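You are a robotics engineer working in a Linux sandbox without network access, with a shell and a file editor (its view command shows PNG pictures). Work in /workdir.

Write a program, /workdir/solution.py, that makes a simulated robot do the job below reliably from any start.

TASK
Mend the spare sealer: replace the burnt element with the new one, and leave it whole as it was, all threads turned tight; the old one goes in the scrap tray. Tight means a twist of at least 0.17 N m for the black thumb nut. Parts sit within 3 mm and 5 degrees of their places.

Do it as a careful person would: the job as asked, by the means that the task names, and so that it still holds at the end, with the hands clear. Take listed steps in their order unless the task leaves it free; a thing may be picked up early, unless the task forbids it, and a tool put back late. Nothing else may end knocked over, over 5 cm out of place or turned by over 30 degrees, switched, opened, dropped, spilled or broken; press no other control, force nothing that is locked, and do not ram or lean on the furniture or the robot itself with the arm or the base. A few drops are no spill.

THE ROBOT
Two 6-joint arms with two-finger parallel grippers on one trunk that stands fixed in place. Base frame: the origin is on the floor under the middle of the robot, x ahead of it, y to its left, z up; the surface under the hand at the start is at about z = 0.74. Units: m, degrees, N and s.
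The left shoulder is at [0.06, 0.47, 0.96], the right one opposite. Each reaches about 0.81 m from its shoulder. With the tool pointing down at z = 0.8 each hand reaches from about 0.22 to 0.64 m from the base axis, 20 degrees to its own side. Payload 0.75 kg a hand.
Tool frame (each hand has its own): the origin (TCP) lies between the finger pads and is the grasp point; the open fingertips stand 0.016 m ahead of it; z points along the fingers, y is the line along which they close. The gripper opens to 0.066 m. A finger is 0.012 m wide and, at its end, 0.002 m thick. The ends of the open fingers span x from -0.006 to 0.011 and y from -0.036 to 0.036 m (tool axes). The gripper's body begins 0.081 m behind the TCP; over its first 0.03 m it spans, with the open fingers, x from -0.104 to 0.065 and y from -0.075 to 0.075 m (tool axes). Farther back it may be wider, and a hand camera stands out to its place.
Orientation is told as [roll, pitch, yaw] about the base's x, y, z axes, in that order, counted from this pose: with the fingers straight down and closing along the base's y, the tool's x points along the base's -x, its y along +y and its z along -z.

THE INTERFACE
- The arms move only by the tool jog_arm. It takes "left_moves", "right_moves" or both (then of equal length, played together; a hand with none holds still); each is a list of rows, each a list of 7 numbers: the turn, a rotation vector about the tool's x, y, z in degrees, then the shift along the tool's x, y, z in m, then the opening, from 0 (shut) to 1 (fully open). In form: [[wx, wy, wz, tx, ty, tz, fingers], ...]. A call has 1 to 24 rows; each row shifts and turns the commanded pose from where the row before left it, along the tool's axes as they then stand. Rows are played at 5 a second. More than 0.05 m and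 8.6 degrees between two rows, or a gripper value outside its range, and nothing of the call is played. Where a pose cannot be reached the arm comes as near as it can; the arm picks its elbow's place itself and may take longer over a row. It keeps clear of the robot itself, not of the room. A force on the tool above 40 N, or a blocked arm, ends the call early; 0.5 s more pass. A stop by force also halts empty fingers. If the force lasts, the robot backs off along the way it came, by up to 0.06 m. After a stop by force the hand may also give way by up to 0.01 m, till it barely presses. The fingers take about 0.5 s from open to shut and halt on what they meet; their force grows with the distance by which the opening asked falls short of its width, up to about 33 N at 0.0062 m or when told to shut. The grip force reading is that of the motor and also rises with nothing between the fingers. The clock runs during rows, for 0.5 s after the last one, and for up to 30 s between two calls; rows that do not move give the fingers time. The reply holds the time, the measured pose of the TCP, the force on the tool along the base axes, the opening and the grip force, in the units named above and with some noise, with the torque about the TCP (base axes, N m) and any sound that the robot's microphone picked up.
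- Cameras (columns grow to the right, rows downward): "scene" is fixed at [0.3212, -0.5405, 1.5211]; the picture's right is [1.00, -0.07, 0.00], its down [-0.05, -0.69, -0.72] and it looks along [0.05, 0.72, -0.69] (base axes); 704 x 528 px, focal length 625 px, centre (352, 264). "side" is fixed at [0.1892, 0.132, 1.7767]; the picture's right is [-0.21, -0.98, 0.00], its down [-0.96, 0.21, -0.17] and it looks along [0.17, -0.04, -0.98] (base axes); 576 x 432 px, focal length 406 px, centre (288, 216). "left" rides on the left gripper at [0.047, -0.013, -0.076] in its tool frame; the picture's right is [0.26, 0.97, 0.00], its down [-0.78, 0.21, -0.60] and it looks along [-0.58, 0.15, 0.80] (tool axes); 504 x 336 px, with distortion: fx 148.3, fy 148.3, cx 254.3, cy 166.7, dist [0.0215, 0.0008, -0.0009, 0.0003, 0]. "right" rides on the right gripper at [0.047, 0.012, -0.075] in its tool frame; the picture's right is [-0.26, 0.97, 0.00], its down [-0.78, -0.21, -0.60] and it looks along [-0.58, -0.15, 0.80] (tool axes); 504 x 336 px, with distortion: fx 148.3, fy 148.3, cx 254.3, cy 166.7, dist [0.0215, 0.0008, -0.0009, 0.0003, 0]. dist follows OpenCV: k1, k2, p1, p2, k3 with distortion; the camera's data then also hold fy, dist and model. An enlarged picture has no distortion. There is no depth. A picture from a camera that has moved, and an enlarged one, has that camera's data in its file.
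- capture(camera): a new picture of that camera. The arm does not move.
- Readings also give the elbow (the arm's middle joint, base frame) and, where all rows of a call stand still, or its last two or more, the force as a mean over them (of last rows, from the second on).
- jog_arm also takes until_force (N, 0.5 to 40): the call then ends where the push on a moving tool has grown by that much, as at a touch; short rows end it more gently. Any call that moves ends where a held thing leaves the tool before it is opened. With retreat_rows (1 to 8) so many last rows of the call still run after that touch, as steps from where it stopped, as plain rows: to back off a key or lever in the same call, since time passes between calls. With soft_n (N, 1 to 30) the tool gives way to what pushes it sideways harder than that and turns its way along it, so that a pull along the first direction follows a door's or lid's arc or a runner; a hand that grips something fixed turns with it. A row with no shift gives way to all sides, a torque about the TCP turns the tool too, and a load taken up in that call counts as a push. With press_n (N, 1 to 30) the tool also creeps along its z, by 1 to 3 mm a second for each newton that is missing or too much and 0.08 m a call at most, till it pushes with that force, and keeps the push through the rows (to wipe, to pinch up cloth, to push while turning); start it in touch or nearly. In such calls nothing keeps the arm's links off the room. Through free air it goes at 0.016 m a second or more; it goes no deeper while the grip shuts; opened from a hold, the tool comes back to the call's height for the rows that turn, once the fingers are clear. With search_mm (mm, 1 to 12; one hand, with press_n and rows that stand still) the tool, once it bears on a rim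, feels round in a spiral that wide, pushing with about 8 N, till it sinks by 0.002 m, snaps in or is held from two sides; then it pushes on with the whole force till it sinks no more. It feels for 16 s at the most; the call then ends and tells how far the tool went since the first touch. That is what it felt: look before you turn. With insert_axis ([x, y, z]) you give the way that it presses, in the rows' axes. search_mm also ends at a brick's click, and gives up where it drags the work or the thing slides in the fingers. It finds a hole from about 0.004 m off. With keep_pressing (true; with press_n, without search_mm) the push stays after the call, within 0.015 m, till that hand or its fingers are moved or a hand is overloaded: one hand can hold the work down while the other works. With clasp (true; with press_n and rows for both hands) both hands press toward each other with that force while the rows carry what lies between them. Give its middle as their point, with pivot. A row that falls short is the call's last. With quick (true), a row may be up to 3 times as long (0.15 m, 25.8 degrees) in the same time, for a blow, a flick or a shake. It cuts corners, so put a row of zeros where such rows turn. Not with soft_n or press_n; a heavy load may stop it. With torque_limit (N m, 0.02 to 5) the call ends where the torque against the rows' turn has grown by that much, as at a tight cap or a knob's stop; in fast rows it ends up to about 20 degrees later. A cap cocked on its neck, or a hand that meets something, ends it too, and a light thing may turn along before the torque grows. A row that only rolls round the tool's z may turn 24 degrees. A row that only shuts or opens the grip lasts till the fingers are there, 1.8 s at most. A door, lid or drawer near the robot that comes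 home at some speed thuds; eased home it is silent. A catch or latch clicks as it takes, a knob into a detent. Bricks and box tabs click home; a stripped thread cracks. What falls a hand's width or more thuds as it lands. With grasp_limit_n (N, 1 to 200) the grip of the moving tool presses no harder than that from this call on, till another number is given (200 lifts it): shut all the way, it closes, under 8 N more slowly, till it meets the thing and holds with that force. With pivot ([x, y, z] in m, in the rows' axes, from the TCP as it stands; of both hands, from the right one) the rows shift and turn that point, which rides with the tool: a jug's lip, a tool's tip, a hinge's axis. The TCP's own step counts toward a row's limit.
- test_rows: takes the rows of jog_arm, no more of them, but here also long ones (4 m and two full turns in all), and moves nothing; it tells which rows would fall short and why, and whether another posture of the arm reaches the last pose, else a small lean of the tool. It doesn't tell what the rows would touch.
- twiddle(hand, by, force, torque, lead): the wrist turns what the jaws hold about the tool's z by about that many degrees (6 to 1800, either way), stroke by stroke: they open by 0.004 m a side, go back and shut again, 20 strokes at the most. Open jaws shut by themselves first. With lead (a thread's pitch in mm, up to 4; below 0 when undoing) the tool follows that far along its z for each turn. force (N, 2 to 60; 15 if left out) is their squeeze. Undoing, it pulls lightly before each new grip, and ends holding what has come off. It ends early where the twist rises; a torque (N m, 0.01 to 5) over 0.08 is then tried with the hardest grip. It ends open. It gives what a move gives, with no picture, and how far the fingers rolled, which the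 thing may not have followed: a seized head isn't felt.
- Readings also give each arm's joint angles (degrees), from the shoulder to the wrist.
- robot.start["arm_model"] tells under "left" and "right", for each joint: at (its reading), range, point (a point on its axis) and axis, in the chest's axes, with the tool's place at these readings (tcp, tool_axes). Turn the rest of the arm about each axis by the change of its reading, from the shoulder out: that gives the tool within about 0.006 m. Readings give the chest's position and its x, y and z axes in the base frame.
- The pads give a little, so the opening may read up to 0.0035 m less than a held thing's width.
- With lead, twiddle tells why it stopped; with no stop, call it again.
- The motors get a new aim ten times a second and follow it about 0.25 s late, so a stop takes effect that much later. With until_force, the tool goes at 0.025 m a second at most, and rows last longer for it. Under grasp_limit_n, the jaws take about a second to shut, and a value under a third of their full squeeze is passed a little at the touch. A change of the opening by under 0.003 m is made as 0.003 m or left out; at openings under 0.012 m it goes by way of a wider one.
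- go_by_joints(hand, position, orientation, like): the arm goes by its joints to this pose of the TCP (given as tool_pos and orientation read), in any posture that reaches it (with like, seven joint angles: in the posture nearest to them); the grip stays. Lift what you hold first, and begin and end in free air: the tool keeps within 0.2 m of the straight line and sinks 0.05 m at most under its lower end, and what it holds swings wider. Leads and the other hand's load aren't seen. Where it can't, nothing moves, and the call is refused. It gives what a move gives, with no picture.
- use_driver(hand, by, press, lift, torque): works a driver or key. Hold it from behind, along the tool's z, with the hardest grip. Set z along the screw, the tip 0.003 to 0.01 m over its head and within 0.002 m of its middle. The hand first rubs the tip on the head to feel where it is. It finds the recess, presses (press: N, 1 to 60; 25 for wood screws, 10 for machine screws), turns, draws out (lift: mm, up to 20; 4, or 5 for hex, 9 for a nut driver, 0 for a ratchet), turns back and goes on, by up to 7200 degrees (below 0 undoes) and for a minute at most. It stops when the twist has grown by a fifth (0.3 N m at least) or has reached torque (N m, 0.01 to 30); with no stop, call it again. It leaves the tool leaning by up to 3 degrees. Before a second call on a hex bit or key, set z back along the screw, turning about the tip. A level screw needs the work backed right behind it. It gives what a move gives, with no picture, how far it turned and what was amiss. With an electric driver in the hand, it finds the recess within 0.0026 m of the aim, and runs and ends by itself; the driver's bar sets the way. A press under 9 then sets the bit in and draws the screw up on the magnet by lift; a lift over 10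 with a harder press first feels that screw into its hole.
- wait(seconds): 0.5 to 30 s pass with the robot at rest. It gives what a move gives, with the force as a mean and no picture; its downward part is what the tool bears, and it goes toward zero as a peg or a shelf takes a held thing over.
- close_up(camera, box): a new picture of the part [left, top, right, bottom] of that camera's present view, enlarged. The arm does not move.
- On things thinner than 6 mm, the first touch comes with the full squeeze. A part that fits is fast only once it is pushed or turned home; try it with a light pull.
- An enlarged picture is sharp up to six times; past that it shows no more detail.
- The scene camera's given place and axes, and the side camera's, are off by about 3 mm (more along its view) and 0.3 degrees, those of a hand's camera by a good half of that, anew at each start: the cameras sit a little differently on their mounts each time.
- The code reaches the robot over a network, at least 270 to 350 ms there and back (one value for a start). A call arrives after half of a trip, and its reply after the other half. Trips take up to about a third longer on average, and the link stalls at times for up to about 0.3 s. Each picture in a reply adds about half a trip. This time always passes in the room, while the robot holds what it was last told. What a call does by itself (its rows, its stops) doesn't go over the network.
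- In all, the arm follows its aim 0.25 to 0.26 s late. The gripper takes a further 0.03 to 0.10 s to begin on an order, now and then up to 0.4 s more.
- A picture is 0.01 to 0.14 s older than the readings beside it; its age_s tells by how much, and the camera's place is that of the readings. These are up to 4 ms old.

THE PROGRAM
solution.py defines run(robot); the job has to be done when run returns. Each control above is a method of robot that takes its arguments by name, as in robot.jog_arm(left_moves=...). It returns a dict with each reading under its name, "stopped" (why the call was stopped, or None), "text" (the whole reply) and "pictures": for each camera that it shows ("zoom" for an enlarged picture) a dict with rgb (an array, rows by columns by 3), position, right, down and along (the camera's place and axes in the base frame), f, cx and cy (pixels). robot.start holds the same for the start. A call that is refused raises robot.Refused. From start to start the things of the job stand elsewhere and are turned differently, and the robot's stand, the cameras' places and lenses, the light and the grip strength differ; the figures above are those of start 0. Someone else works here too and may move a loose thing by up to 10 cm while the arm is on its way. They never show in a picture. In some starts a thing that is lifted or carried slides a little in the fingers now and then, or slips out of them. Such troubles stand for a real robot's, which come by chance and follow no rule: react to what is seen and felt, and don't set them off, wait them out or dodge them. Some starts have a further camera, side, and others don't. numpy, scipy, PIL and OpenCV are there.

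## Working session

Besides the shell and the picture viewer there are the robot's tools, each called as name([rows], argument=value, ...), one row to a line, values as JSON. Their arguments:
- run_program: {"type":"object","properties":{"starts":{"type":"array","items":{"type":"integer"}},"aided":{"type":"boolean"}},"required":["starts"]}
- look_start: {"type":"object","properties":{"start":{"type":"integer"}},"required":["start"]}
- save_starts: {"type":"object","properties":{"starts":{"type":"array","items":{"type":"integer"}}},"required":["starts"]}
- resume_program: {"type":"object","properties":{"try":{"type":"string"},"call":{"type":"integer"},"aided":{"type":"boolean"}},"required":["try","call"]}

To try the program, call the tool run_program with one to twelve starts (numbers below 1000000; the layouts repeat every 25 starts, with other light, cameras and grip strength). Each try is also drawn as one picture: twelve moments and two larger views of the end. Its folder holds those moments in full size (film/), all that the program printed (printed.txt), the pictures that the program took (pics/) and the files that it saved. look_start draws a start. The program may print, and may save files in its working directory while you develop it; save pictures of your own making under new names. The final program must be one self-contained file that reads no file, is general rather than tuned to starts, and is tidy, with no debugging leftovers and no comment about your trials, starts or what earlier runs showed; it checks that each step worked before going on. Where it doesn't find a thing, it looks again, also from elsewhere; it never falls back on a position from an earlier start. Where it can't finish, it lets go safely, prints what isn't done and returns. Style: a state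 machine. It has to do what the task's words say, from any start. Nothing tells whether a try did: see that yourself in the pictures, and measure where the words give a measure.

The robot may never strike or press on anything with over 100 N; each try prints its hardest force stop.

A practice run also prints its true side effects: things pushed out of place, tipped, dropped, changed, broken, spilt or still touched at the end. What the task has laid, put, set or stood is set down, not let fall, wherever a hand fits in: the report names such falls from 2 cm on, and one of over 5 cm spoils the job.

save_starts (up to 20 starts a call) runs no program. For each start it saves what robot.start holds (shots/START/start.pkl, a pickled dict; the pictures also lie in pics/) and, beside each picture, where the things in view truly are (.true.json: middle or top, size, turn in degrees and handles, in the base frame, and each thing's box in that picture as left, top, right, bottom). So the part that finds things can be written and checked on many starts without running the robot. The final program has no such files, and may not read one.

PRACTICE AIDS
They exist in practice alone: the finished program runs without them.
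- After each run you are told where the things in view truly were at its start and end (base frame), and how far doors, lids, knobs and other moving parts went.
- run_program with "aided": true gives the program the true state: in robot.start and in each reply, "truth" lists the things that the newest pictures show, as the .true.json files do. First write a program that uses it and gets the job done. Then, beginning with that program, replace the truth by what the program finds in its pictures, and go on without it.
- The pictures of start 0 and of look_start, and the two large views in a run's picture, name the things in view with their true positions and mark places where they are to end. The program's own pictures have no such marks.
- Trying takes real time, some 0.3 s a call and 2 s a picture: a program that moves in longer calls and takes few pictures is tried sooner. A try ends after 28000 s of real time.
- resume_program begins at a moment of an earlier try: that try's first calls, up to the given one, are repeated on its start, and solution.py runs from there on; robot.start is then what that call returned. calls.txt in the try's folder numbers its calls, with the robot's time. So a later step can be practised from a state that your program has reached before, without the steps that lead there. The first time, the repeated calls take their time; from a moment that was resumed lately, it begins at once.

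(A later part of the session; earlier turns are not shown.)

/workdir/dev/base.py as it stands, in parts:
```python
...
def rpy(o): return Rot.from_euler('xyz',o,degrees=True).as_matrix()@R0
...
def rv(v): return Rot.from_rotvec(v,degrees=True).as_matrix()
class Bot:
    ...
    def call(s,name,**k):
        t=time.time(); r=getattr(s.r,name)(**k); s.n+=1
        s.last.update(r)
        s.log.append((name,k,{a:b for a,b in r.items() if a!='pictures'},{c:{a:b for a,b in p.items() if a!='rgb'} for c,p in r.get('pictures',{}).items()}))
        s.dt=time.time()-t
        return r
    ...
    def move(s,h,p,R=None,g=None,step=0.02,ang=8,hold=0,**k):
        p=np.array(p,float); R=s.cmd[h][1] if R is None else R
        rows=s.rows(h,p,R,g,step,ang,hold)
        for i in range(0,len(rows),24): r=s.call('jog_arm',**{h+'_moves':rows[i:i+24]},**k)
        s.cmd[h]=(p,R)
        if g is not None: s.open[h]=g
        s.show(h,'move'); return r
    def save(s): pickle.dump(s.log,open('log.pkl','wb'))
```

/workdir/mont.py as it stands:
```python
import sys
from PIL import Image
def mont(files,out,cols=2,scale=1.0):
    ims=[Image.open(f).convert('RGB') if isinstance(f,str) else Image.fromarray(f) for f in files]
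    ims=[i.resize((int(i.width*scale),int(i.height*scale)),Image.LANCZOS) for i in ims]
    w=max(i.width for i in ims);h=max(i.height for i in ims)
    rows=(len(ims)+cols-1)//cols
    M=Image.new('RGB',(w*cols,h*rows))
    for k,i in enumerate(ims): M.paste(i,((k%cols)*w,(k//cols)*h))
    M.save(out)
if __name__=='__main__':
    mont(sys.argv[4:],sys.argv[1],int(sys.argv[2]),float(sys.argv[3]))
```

```bash
cd /workdir; D=$(ls -d runs/* | tail -1); echo $D; cat $D/printed.txt | cut -c1-600; ls $D $D/pics
```

```text
runs/003_start0
1 move t 2.9 pos [0.3302, -0.2479, 0.9984] o [0.4, 0.3, 0.0] cmd [ 0.33 -0.25  1.  ] [0. 0. 0.] F [7.1, 5.8, 2.0] T [0.03, -0.03, -0.09] w 0.066 0.1 q [39.1, -0.6, 0.0, 102.6, 0.6, 78.0, 38.9] stop None [] 1.6
time_s: 2.9
left_tool_pos: [0.3335, 0.2526, 1.0593]
left_orientation: [0.8, 0.8, -0.2]
left_contact_force: [-1.3, 1.1, -0.2]
left_wrist_torque: [-0.01, 0.05, -0.05]
left_grip_width: 0.066
left_grasp_force: 0.0
left_joint angles: [38.6, -1.2, 0.0, 91.6, -0.1, 90.8, 38.4]
left_elbow: [0.1023, 0.4371, 1.2609]
right_tool_pos: [0.3302, -0.2479, 0.9984]
right_orientation: [0.4, 0.3, 0.0]
right_contact_force: [7.1, 5.8, 2.0]
right_wrist_torque: [0.03, -0.03, -0.09]
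right_grip_width: 0.066
right_grasp_force: 0.1
right_joint angles: [39.1, -0.6, 0.0, 102.6, 0.6, 78.0, 38.9]
right_elbow: [0.1038, -0.4351, 1.2611]
right joints allow a turn about the tool's z of: [130.0, -210.0]
chest position: [0.0, -0.0001, 0.9601]
chest axes: [[1.0, 0.0, 0.0], [0.0, 1.0, 0.0], [0.0, 0.0, 1.0]]
2 move t 5.0 pos [0.3304, 0.1528, 1.002] o [0.3, 0.1, 0.1] cmd [0.33 0.15 1.  ] [0. 0. 0.] F [-5.7, 8.9, -2.0] T [0.06, 0.01, -0.11] w 0.066 0.1 q [49.6, 11.9, 0.0, 85.7, -0.1, 82.7, 49.7] stop None [] 1.1
3 move t 6.4 pos [0.3307, 0.152, 1.0022] o [0.3, 0.0, 0.1] cmd [0.33 0.15 1.  ] [0. 0. 0.] F [-7.1, 9.5, -3.3] T [-0.14, -0.07, -0.06] w 0.066 0.0 q [49.6, 12.1, 0.0, 85.4, -0.1, 82.8, 49.7] stop None [] 0.7
4 move t 7.8 pos [0.3307, 0.152, 1.0022] o [0.3, 0.0, 0.1] cmd [0.33 0.15 1.  ] [0. 0. 0.] F [-6.9, 8.7, -4.3] T [-0.1, -0.07, -0.07] w 0.066 0.1 q [49.6, 12.1, 0.0, 85.4, -0.1, 82.8, 49.7] stop None [] 0.8
5 move t 9.9 pos [0.4186, 0.1005, 0.9197] o [0.4, 0.2, 0.1] cmd [0.42 0.1  0.92] [0. 0. 0.] F [-11.4, 11.5, -2.0] T [-0.07, -0.12, 0.08] w 0.066 0.1 q [45.9, 35.0, 0.0, 64.9, -0.1, 80.4, 46.0] stop None [] 1.1
0.48024821281433105 taken
7 move t 13.6 pos [0.4373, 0.0988, 0.901] o [-0.1, 0.1, -89.8] cmd [0.44 0.1  0.9 ] [  0.   0. -90.] F [-9.3, 7.7, -0.7] T [0.03, -0.01, 0.08] w 0.066 0.1 q [44.5, 38.9, 0.0, 61.7, 0.0, 79.5, -45.3] stop None [] 1.7
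0.45758056640625 1.01 times; it has an f, cx and cy of its own
0.4639914035797119 2.01 times; it has an f, cx and cy of its own
11 move t 16.2 pos [0.4518, 0.099, 0.8513] o [-0.1, 0.3, -92.9] cmd [0.454 0.1   0.85 ] [  0.   0. -93.] F [-6.9, 6.4, 1.6] T [0.06, 0.12, 0.1] w 0.066 0.2 q [43.5, 44.3, 0.0, 61.6, -0.2, 74.4, -49.4] stop None [] 0.7
13 move t 18.6 pos [0.4525, 0.0996, 0.8492] o [-0.2, 0.3, -93.2] cmd [0.454 0.1   0.85 ] [  0.   0. -93.] F [-5.9, 4.4, 0.7] T [0.08, -0.01, 0.08] w 0.0149 0.1 q [43.4, 44.5, 0.0, 61.6, -0.1, 74.3, -49.9] stop None [] 1.0
0.641742467880249 time_s: 20.8
left_tool_pos: [0.4525, 0.0996, 0.8492]
left_orientation: [-0.2, 0.3, -93.2]
left_contact_force: [-5.7, 4.0, 1.0]
left_mean force: [-5.72, 4.45, 1.28]
left_wrist_torque: [0.08, 0.0, 0.09]
left_grip_width: 0.0149
left_grasp_force: 0.0
left_joint angles: [43.4, 44.5, 0.0, 61.6, -0.1, 74.3, -49.9]
left_elbow: [0.2439, 0.296, 1.132]
right_tool_pos: [0.3292, -0.2486, 0.9985]
right_orientation: [0.4, 0.3, 0.0]
right_contact_force: [6.6, 6.8, 1.7]
right_mean force: [7.39, 6.38, 1.61]
right_wrist_torque: [-0.06, 0.11, -0.07]
right_grip_width: 0.066
right_grasp_force: 0.0
right_joint angles: [39.1, -0.8, 0.0, 102.9, 0.6, 78.0, 38.9]
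right_elbow: [0.103, -0.4351, 1.2609]
chest position: [0.0, -0.0001, 0.9601]
chest axes: [[1.0, 0.0, 0.0], [0.0, 1.0, 0.0], [0.0, 0.0, 1.0]]
0.18060302734375 {'stopped': None, 'text': 'left hand would fall short: row 1, 2 (row 1: joint 2 at its end (1 is at the shoulder); short by 0.016 m and 0.0 degrees; no clear posture reaches the last pose from here; it does with the tool turned by [-22.0, -20.0, 0.0] degrees about the base axes)', 'left hand would fall short': 'row 1, 2 (row 1: joint 2 at its end (1 is at the shoulder); short by 0.016 m and 0.0 degrees; no clear posture reaches the last pose from here; it does with the tool turned by [-22.0, -20.0, 0.0] degrees about the base axes)', 'truth': [{'name': 'spare sealer', 'centre'
runs/003_start0:
calls.txt
film
film.png
log.pkl
pics
printed.txt
solution.py

runs/003_start0/pics:
000_left.json
000_left.png
000_right.json
000_right.png
000_scene.json
000_scene.png
000_side.json
000_side.png
007_left.json
007_left.png
010_left.json
010_left.png
011_zoom.json
011_zoom.png
012_zoom.json
012_zoom.png
014_left.json
014_left.png
017_left.json
017_left.png
018_scene.json
018_scene.png
```

```bash
cd /workdir; P=runs/003_start0/pics; python3 mont.py /tmp/a.png 2 1.7 $P/007_left.png $P/010_left.png $P/011_zoom.png $P/012_zoom.png $P/014_left.png $P/017_left.png; cat $P/011_zoom.json $P/012_zoom.json
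```

```text
{"position": [0.4257, 0.1476, 0.9747], "right": [0.9669, 0.2553, -0.0018], "down": [0.2066, -0.7782, 0.593], "along": [0.1501, -0.5737, -0.8052], "f": 150.5, "cx": 254.1, "cy": 164.1, "age_s": 0.079}{"position": [0.4257, 0.1476, 0.9747], "right": [0.9669, 0.2553, -0.0018], "down": [0.2066, -0.7782, 0.593], "along": [0.1501, -0.5737, -0.8052], "f": 298.8, "cx": 256.4, "cy": 288.7, "age_s": 0.077}
```

View /tmp/a.png

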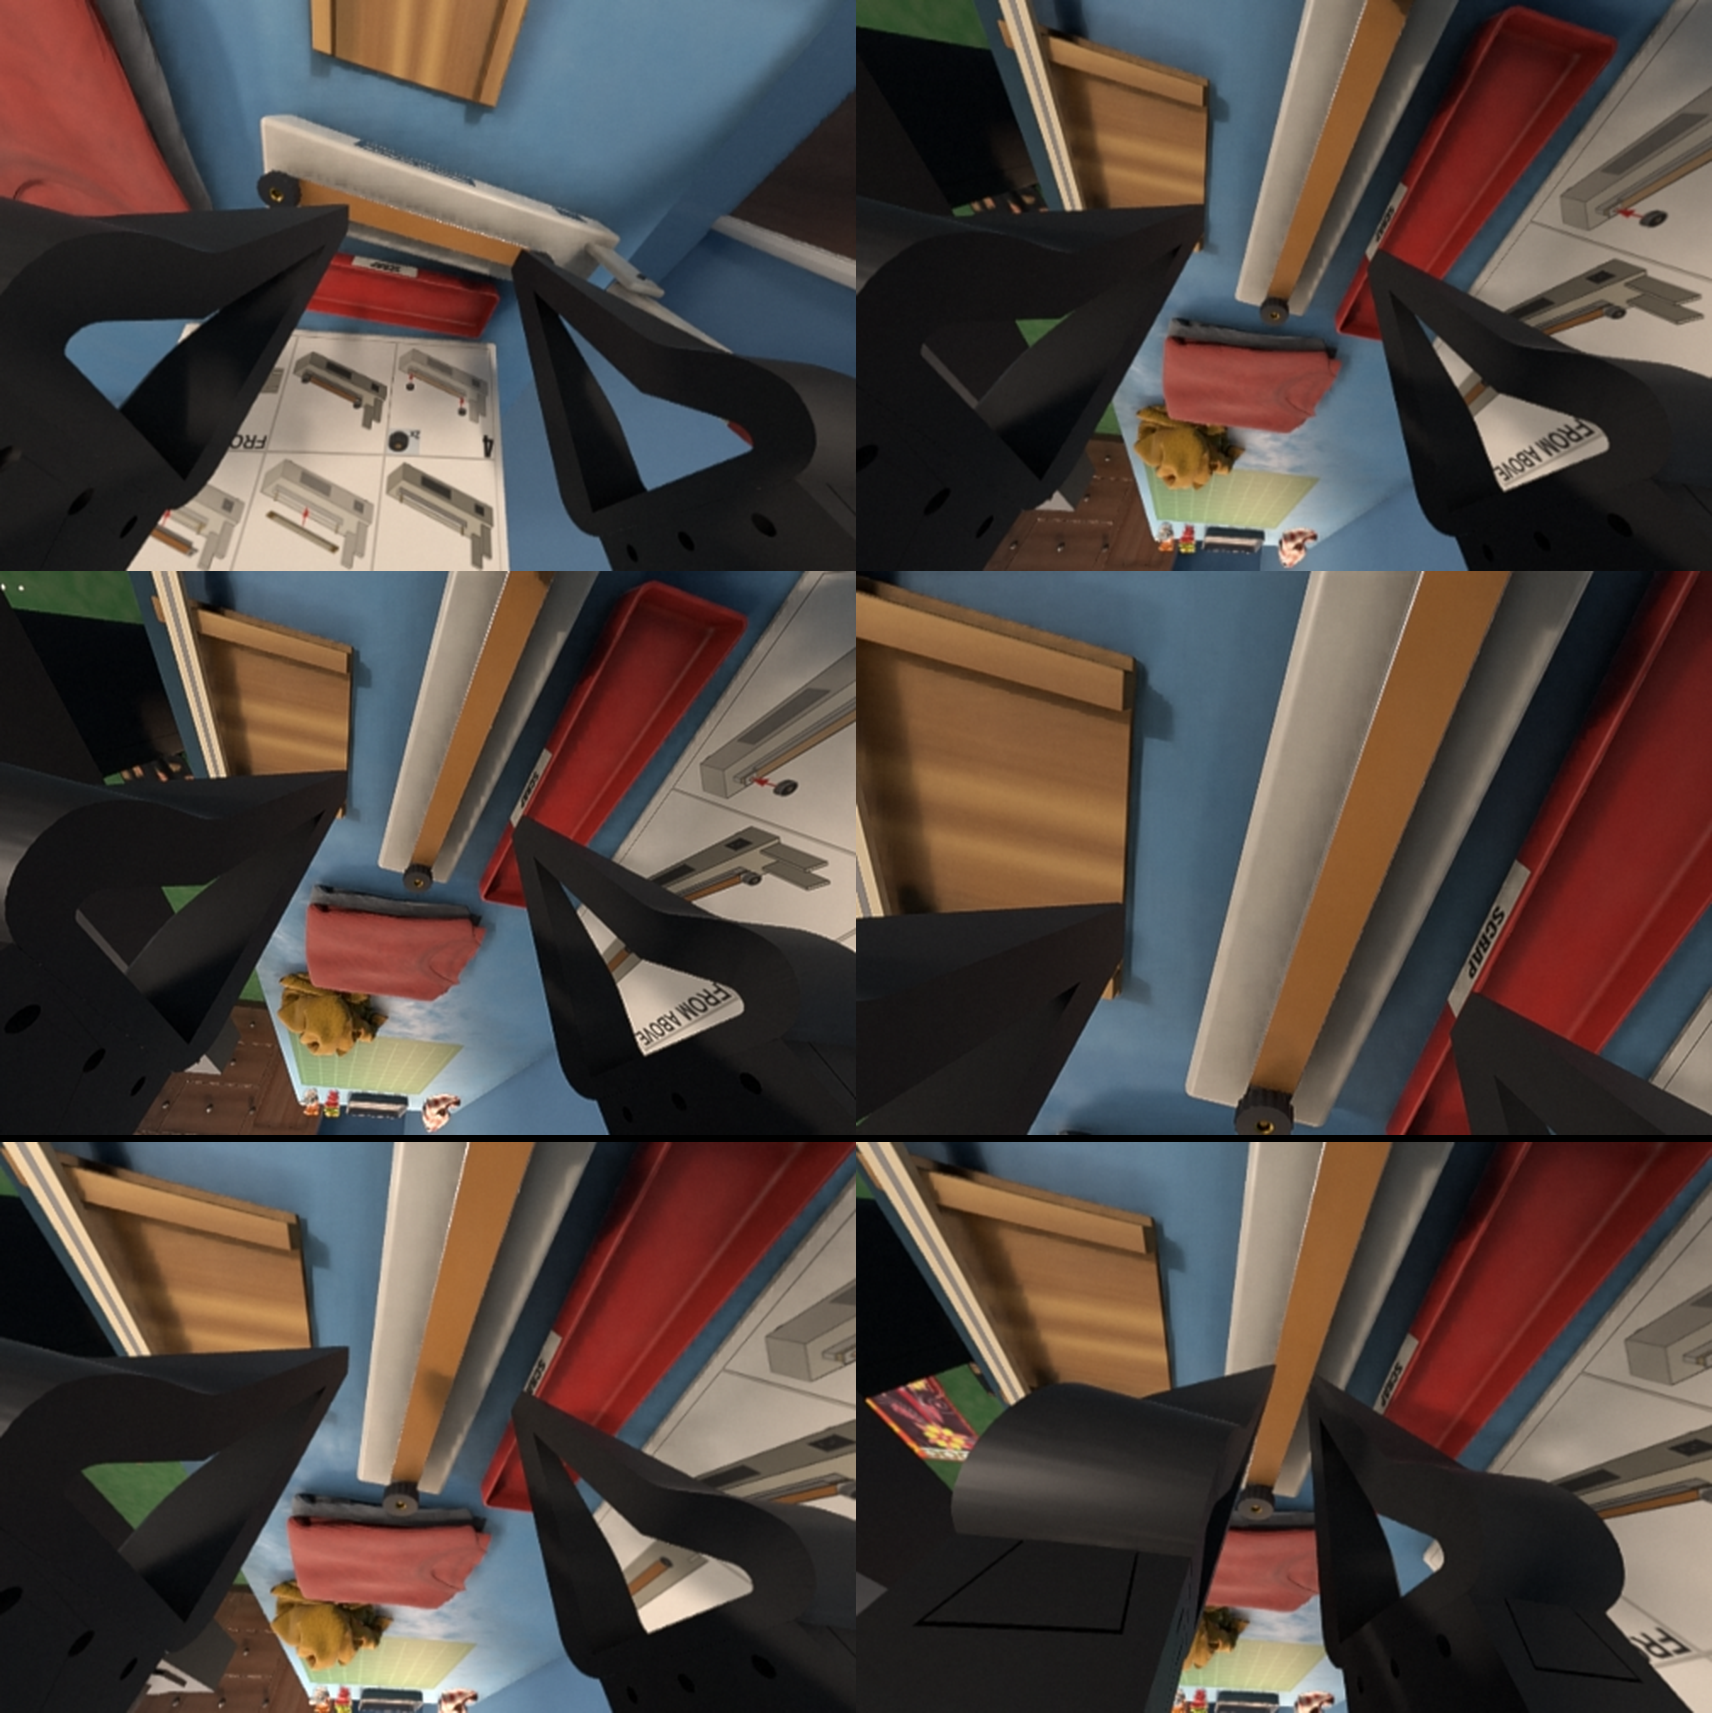

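View /workdir/runs/003_start0/pics/018_scene.png

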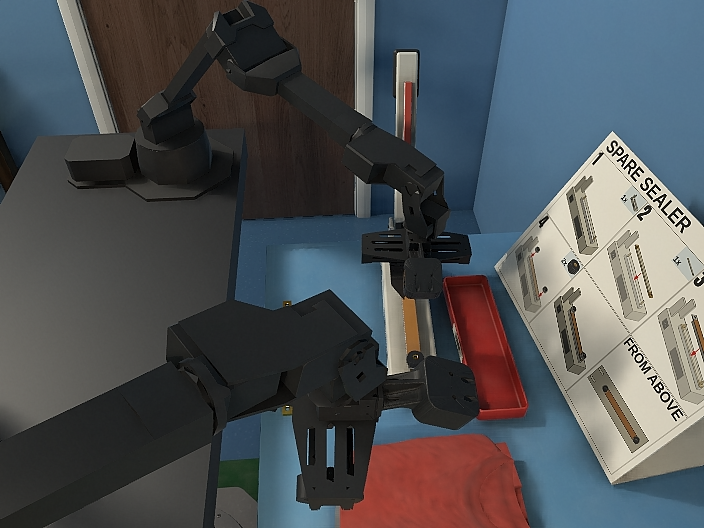

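```bash
cd /workdir; cat >> dev/base.py <<'EOF'
def project(pic,P):
    P=np.asarray(P,float)-np.array(pic['position'])
    x,y,z=P@np.array(pic['right']),P@np.array(pic['down']),P@np.array(pic['along'])
    x=x/z;y=y/z
    if 'dist' in pic:
        k1,k2,p1,p2,k3=pic['dist']; r=x*x+y*y; s=1+k1*r+k2*r*r+k3*r**3
        x,y=x*s+2*p1*x*y+p2*(r+2*x*x),y*s+p1*(r+2*y*y)+2*p2*x*y
    return np.stack([pic['f']*x+pic['cx'],pic.get('fy',pic['f'])*y+pic['cy']],-1)
def zoom_at(b,cam,pic,P,k):
    H,W=pic['rgb'].shape[:2]; u,v=project(pic,P); w,h=W/k,H/k
    l=np.clip(u-w/2,0,W-w); t=np.clip(v-h/2,0,H-h)
    return b.call('close_up',camera=cam,box=[float(l),float(t),float(l+w),float(t+h)])['pictures']['zoom']
def truth(r,name): return [t for t in r['truth'] if t['name']==name and 'centre' in t]
EOF
cat > dev/e2.py <<'EOF'
def run(robot):
    b=Bot(robot)
    S=truth(robot.start,'spare sealer')[0]; c=np.array(S['centre']); a=np.radians(S['yaw']); u=np.array([np.cos(a),np.sin(a),0]); v=np.array([-u[1],u[0],0])
    b.move('left',[0.22,b.cmd['left'][0][1],1.05],rpy([0,0,0]))
    b.move('left',[0.22,0.55,1.05],rpy([0,0,0]))
    b.move('right',[0.22,-0.6,1.05],rpy([0,0,0]))
    for cam in('scene','side'):
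        pic=b.call('capture',camera=cam)['pictures'][cam]
        zoom_at(b,cam,pic,c+[0,0,.08]-0.05*u,1.8)
        zoom_at(b,cam,pic,c-0.1*u+[0,0,.02],6)
        zoom_at(b,cam,pic,c+0.12*u,6)
    h='left'
    b.move(h,[0.22,c[1]+0.1,1.0])
    for k,(du,z,pitch) in enumerate([(-0.1,0.9,-35),(-0.08,0.83,-35),(0.1,0.83,-35)]):
        p=c+du*u-0.10*v; p[2]=z
        b.move(h,p,rv([0,0,S['yaw']+90])@rpy([0,pitch,0]))
        pic=b.call('capture',camera=h)['pictures'][h]
        zoom_at(b,h,pic,c+du*u+[0,0,z-0.82],2.5)
    b.save()
EOF
cat dev/base.py dev/e2.py > solution.py
```

```text
(no output)
```

run_program(starts=[9,4], aided=true)

```text
start 9: the program ran to its end; ended at 31 s after 22 calls; force stops 0; side effects: none; picture: runs/004_start9/film.png
truly, at the start (base frame, m): spare sealer middle [0.48, 0.148, 0.796], turned -79.0 degrees; new element middle [0.305, 0.113, 0.758], turned -69.0 degrees; jaw cover middle [0.485, 0.124, 0.802], turned -79.0 degrees; black thumb nut middle [0.466, 0.222, 0.814], turned -79.0 degrees; black thumb nut middle [0.505, 0.026, 0.814], turned -79.0 degrees; scrap tray top [0.592, 0.149, 0.744], turned -76.0 degrees; spare sealer arm middle [0.441, 0.345, 0.985], turned to 115.0 degrees (shut 0.0, open 115.0); folded red t-shirt middle [0.542, -0.149, 0.771], turned -74.0 degrees; folded grey t-shirt middle [0.538, -0.146, 0.75], turned -77.0 degrees; strip rest middle [0.346, 0.129, 0.748], turned -69.0 degrees; scrap tray middle [0.592, 0.149, 0.753], turned -76.0 degrees
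truly, at the end (base frame, m): spare sealer middle [0.48, 0.148, 0.796], turned -79.0 degrees; new element middle [0.305, 0.113, 0.758], turned -69.0 degrees; jaw cover middle [0.485, 0.124, 0.802], turned -79.0 degrees; black thumb nut middle [0.466, 0.222, 0.814], turned -79.0 degrees; black thumb nut middle [0.505, 0.026, 0.814], turned -79.0 degrees; burnt element middle [0.485, 0.124, 0.802], turned -79.0 degrees; scrap tray top [0.592, 0.149, 0.744], turned -76.0 degrees; strip rest middle [0.346, 0.129, 0.748], turned -69.0 degrees; scrap tray middle [0.592, 0.149, 0.753], turned -76.0 degrees; folded grey t-shirt middle [0.538, -0.146, 0.75], turned -77.0 degrees; folded red t-shirt middle [0.542, -0.149, 0.771], turned -74.0 degrees; spare sealer arm middle [0.441, 0.345, 0.985], turned to 115.0 degrees (shut 0.0, open 115.0); sealer leaflet middle [0.8, 0.111, 0.873], turned -68.0 degrees
truly, parts that move: spare sealer arm turns from 0 (shut) to 115 (open) degrees: 115 at the start, 115 to 115 on the way, 115 at the end
1 move t 1.7 pos [0.224, 0.2872, 1.0507] o [0.0, 0.0, 0.2] cmd [0.22   0.2871 1.05  ] [0. 0. 0.] F [5.7, -3.4, 4.0] T [0.06, 0.13, -0.07] w 0.0661 0.1 q [48.1, -21.4, 0.0, 113.5, 0.1, 88.0, 48.2] stop None [] 1.1
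2 move t 5.4 pos [0.2175, 0.5466, 1.0456] o [-1.1, 0.4, 0.2] cmd [0.22 0.55 1.05] [0. 0. 0.] F [-3.7, -3.7, -3.9] T [0.01, 0.15, 0.08] w 0.0661 0.1 q [-26.8, -34.7, 0.0, 123.8, 0.8, 91.8, -26.7] stop None [] 2.1
4 move t 12.4 pos [0.2175, -0.5976, 1.0427] o [1.8, 0.0, 0.1] cmd [ 0.22 -0.6   1.05] [0. 0. 0.] F [-3.5, 5.3, -4.3] T [0.07, 0.16, -0.11] w 0.0661 0.1 q [-40.3, -29.0, 0.0, 120.7, 1.3, 89.5, -40.5] stop None [] 1.0
13 move t 20.6 pos [0.2203, 0.2525, 1.0002] o [0.3, 0.1, 0.2] cmd [0.22  0.248 1.   ] [0. 0. 0.] F [-3.0, 6.6, -3.1] T [0.04, 0.13, -0.11] w 0.0661 0.1 q [53.6, -15.2, 0.0, 117.8, -0.1, 77.8, 53.8] stop None [] 2.4
14 move t 23.2 pos [0.3638, 0.2272, 0.9044] o [-0.3, -35.1, 11.3] cmd [0.3628 0.2271 0.9   ] [  0. -35.  11.] F [-1.3, 0.7, 2.9] T [0.13, 0.1, 0.0] w 0.0661 0.0 q [54.1, 5.8, 0.0, 122.2, -46.4, 45.9, 96.7] stop None [] 1.8
17 move t 25.9 pos [0.3683, 0.2123, 0.8329] o [0.3, -35.0, 11.1] cmd [0.3666 0.2074 0.83  ] [  0. -35.  11.] F [-3.2, 6.0, 3.3] T [0.12, 0.02, 0.04] w 0.0661 0.0 q [55.1, 18.2, 0.0, 121.9, -56.2, 39.4, 111.0] stop None [] 1.0
20 move t 29.5 pos [0.4046, 0.0353, 0.8309] o [0.4, -35.2, 11.2] cmd [0.4009 0.0308 0.83  ] [  0. -35.  11.] F [-5.7, 11.8, 1.7] T [-0.13, -0.09, -0.02] w 0.0661 0.0 q [63.2, 43.5, 0.0, 74.8, -40.6, 58.7, 95.3] stop None [] 1.7

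start 4: the program ran to its end; ended at 32 s after 22 calls; force stops 0; side effects: none; picture: runs/004_start4/film.png
truly, at the start (base frame, m): spare sealer middle [0.476, -0.075, 0.796], turned -80.0 degrees; new element middle [0.297, -0.095, 0.758], turned -89.0 degrees; jaw cover middle [0.48, -0.1, 0.802], turned -80.0 degrees; black thumb nut middle [0.463, -0.002, 0.814], turned -80.0 degrees; black thumb nut middle [0.497, -0.199, 0.814], turned -80.0 degrees; scrap tray top [0.593, -0.093, 0.744], turned -87.0 degrees; spare sealer arm middle [0.441, 0.122, 0.985], turned to 115.0 degrees (shut 0.0, open 115.0); strip rest middle [0.341, -0.095, 0.748], turned -89.0 degrees; folded red t-shirt middle [0.486, -0.375, 0.771], turned -86.0 degrees; folded grey t-shirt middle [0.483, -0.372, 0.75], turned -88.0 degrees; scrap tray middle [0.593, -0.093, 0.753], turned -87.0 degrees
truly, at the end (base frame, m): spare sealer middle [0.476, -0.075, 0.796], turned -80.0 degrees; new element middle [0.297, -0.095, 0.758], turned -89.0 degrees; jaw cover middle [0.48, -0.1, 0.802], turned -80.0 degrees; black thumb nut middle [0.463, -0.002, 0.814], turned -80.0 degrees; black thumb nut middle [0.497, -0.199, 0.814], turned -80.0 degrees; burnt element middle [0.48, -0.1, 0.802], turned -80.0 degrees; scrap tray top [0.593, -0.093, 0.744], turned -87.0 degrees; strip rest middle [0.341, -0.095, 0.748], turned -89.0 degrees; scrap tray middle [0.593, -0.093, 0.753], turned -87.0 degrees; spare sealer arm middle [0.441, 0.122, 0.985], turned to 115.0 degrees (shut 0.0, open 115.0); folded grey t-shirt middle [0.483, -0.372, 0.75], turned -88.0 degrees; folded red t-shirt middle [0.486, -0.375, 0.771], turned -86.0 degrees; yellow t-shirt middle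 [0.419, -0.618, 0.77], its own corners (two of the hem, then the upper outer ends) [[0.341, -0.601, 0.742], [0.41, -0.647, 0.744], [0.412, -0.704, 0.741], [0.36, -0.532, 0.741]], the middle of its top edge [0.519, -0.638, 0.749], 17% lying open; sealer leaflet middle [0.768, -0.163, 0.873], turned -82.0 degrees
truly, parts that move: spare sealer arm turns from 0 (shut) to 115 (open) degrees: 115 at the start, 115 to 115 on the way, 115 at the end
1 move t 2.3 pos [0.2224, 0.0945, 1.0468] o [0.2, -0.3, 0.0] cmd [0.22   0.0957 1.05  ] [0. 0. 0.] F [5.7, -11.4, 4.0] T [-0.13, 0.02, -0.15] w 0.066 0.1 q [66.8, 9.7, 0.0, 80.1, -0.3, 90.3, 66.7] stop None [] 1.4
2 move t 7.8 pos [0.215, 0.5479, 1.043] o [-1.7, 0.3, 0.1] cmd [0.22 0.55 1.05] [0. 0. 0.] F [-4.6, -3.9, -5.1] T [-0.02, 0.17, 0.12] w 0.066 0.0 q [-28.3, -34.8, 0.0, 124.4, 1.3, 91.6, -28.1] stop None [] 3.0
3 move t 12.2 pos [0.2201, -0.5973, 1.0463] o [1.1, -0.1, 0.0] cmd [ 0.22 -0.6   1.05] [0. 0. 0.] F [-1.5, 4.0, -2.6] T [0.01, 0.15, -0.12] w 0.066 0.1 q [-39.4, -29.0, 0.0, 120.0, 0.9, 89.6, -39.4] stop None [] 2.8
13 move t 23.1 pos [0.2212, 0.0305, 0.9987] o [0.1, -0.2, 0.0] cmd [0.22  0.025 1.   ] [0. 0. 0.] F [-4.0, 13.0, -3.7] T [-0.14, 0.03, -0.1] w 0.066 0.1 q [70.0, 22.2, 0.0, 71.0, -0.2, 86.8, 69.9] stop None [] 0.9
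14 move t 25.7 pos [0.3569, 0.0093, 0.8994] o [0.6, -34.6, 9.4] cmd [0.3602 0.0061 0.9   ] [  0. -35.  10.] F [-5.3, 13.3, -0.4] T [0.13, 0.14, -0.02] w 0.066 0.2 q [68.9, 37.9, 0.0, 70.7, -36.7, 68.7, 91.4] stop None [] 1.4
17 move t 28.3 pos [0.3652, -0.0076, 0.831] o [0.7, -35.1, 9.9] cmd [ 0.3636 -0.0136  0.83  ] [  0. -35.  10.] F [-6.2, 13.9, 1.9] T [0.11, 0.12, 0.04] w 0.066 0.0 q [68.9, 47.7, 0.0, 66.5, -38.7, 64.7, 95.7] stop None [] 1.0
20 move t 31.1 pos [0.3778, -0.0765, 0.8306] o [0.0, -35.3, 10.4] cmd [ 0.3949 -0.1908  0.83  ] [  0. -35.  10.] F [1.6, -3.4, 1.2] T [0.1, -0.07, 0.06] w 0.066 0.1 q [70.2, 71.3, 0.0, 19.8, -35.0, 83.6, 83.0] stop None [] 1.1
```

```bash
cd /workdir; for D in $(ls -d runs/* | tail -2); do echo $D; cat $D/printed.txt | cut -c1-300; ls $D/pics | grep png | tr '\n' ' '; done
```

```text
runs/004_start4
1 move t 2.3 pos [0.2224, 0.0945, 1.0468] o [0.2, -0.3, 0.0] cmd [0.22   0.0957 1.05  ] [0. 0. 0.] F [5.7, -11.4, 4.0] T [-0.13, 0.02, -0.15] w 0.066 0.1 q [66.8, 9.7, 0.0, 80.1, -0.3, 90.3, 66.7] stop None [] 1.4
2 move t 7.8 pos [0.215, 0.5479, 1.043] o [-1.7, 0.3, 0.1] cmd [0.22 0.55 1.05] [0. 0. 0.] F [-4.6, -3.9, -5.1] T [-0.02, 0.17, 0.12] w 0.066 0.0 q [-28.3, -34.8, 0.0, 124.4, 1.3, 91.6, -28.1] stop None [] 3.0
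3 move t 12.2 pos [0.2201, -0.5973, 1.0463] o [1.1, -0.1, 0.0] cmd [ 0.22 -0.6   1.05] [0. 0. 0.] F [-1.5, 4.0, -2.6] T [0.01, 0.15, -0.12] w 0.066 0.1 q [-39.4, -29.0, 0.0, 120.0, 0.9, 89.6, -39.4] stop None [] 2.8
13 move t 23.1 pos [0.2212, 0.0305, 0.9987] o [0.1, -0.2, 0.0] cmd [0.22  0.025 1.   ] [0. 0. 0.] F [-4.0, 13.0, -3.7] T [-0.14, 0.03, -0.1] w 0.066 0.1 q [70.0, 22.2, 0.0, 71.0, -0.2, 86.8, 69.9] stop None [] 0.9
14 move t 25.7 pos [0.3569, 0.0093, 0.8994] o [0.6, -34.6, 9.4] cmd [0.3602 0.0061 0.9   ] [  0. -35.  10.] F [-5.3, 13.3, -0.4] T [0.13, 0.14, -0.02] w 0.066 0.2 q [68.9, 37.9, 0.0, 70.7, -36.7, 68.7, 91.4] stop None [] 1.4
17 move t 28.3 pos [0.3652, -0.0076, 0.831] o [0.7, -35.1, 9.9] cmd [ 0.3636 -0.0136  0.83  ] [  0. -35.  10.] F [-6.2, 13.9, 1.9] T [0.11, 0.12, 0.04] w 0.066 0.0 q [68.9, 47.7, 0.0, 66.5, -38.7, 64.7, 95.7] stop None [] 1.0
20 move t 31.1 pos [0.3778, -0.0765, 0.8306] o [0.0, -35.3, 10.4] cmd [ 0.3949 -0.1908  0.83  ] [  0. -35.  10.] F [1.6, -3.4, 1.2] T [0.1, -0.07, 0.06] w 0.066 0.1 q [70.2, 71.3, 0.0, 19.8, -35.0, 83.6, 83.0] stop None [] 1.1
000_left.png 000_right.png 000_scene.png 000_side.png 005_scene.png 006_zoom.png 007_zoom.png 008_zoom.png 009_side.png 010_zoom.png 011_zoom.png 012_zoom.png 017_left.png 018_zoom.png 021_left.png 022_zoom.png 024_left.png 025_zoom.png runs/004_start9
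1 move t 1.7 pos [0.224, 0.2872, 1.0507] o [0.0, 0.0, 0.2] cmd [0.22   0.2871 1.05  ] [0. 0. 0.] F [5.7, -3.4, 4.0] T [0.06, 0.13, -0.07] w 0.0661 0.1 q [48.1, -21.4, 0.0, 113.5, 0.1, 88.0, 48.2] stop None [] 1.1
2 move t 5.4 pos [0.2175, 0.5466, 1.0456] o [-1.1, 0.4, 0.2] cmd [0.22 0.55 1.05] [0. 0. 0.] F [-3.7, -3.7, -3.9] T [0.01, 0.15, 0.08] w 0.0661 0.1 q [-26.8, -34.7, 0.0, 123.8, 0.8, 91.8, -26.7] stop None [] 2.1
4 move t 12.4 pos [0.2175, -0.5976, 1.0427] o [1.8, 0.0, 0.1] cmd [ 0.22 -0.6   1.05] [0. 0. 0.] F [-3.5, 5.3, -4.3] T [0.07, 0.16, -0.11] w 0.0661 0.1 q [-40.3, -29.0, 0.0, 120.7, 1.3, 89.5, -40.5] stop None [] 1.0
13 move t 20.6 pos [0.2203, 0.2525, 1.0002] o [0.3, 0.1, 0.2] cmd [0.22  0.248 1.   ] [0. 0. 0.] F [-3.0, 6.6, -3.1] T [0.04, 0.13, -0.11] w 0.0661 0.1 q [53.6, -15.2, 0.0, 117.8, -0.1, 77.8, 53.8] stop None [] 2.4
14 move t 23.2 pos [0.3638, 0.2272, 0.9044] o [-0.3, -35.1, 11.3] cmd [0.3628 0.2271 0.9   ] [  0. -35.  11.] F [-1.3, 0.7, 2.9] T [0.13, 0.1, 0.0] w 0.0661 0.0 q [54.1, 5.8, 0.0, 122.2, -46.4, 45.9, 96.7] stop None [] 1.8
17 move t 25.9 pos [0.3683, 0.2123, 0.8329] o [0.3, -35.0, 11.1] cmd [0.3666 0.2074 0.83  ] [  0. -35.  11.] F [-3.2, 6.0, 3.3] T [0.12, 0.02, 0.04] w 0.0661 0.0 q [55.1, 18.2, 0.0, 121.9, -56.2, 39.4, 111.0] stop None [] 1.0
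20 move t 29.5 pos [0.4046, 0.0353, 0.8309] o [0.4, -35.2, 11.2] cmd [0.4009 0.0308 0.83  ] [  0. -35.  11.] F [-5.7, 11.8, 1.7] T [-0.13, -0.09, -0.02] w 0.0661 0.0 q [63.2, 43.5, 0.0, 74.8, -40.6, 58.7, 95.3] stop None [] 1.7
000_left.png 000_right.png 000_scene.png 000_side.png 007_scene.png 008_zoom.png 009_zoom.png 010_zoom.png 011_side.png 012_zoom.png 013_zoom.png 014_zoom.png 018_left.png 019_zoom.png 022_left.png 023_zoom.png 025_left.png 026_zoom.png 
```

```bash
cd /workdir; P=runs/004_start9/pics; python3 mont.py /tmp/a.png 2 1.2 $P/008_zoom.png $P/009_zoom.png $P/010_zoom.png $P/012_zoom.png $P/013_zoom.png $P/014_zoom.png;  python3 mont.py /tmp/b.png 2 1.5 $P/018_left.png $P/019_zoom.png $P/022_left.png $P/023_zoom.png $P/025_left.png $P/026_zoom.png
```

```text
(no output)
```

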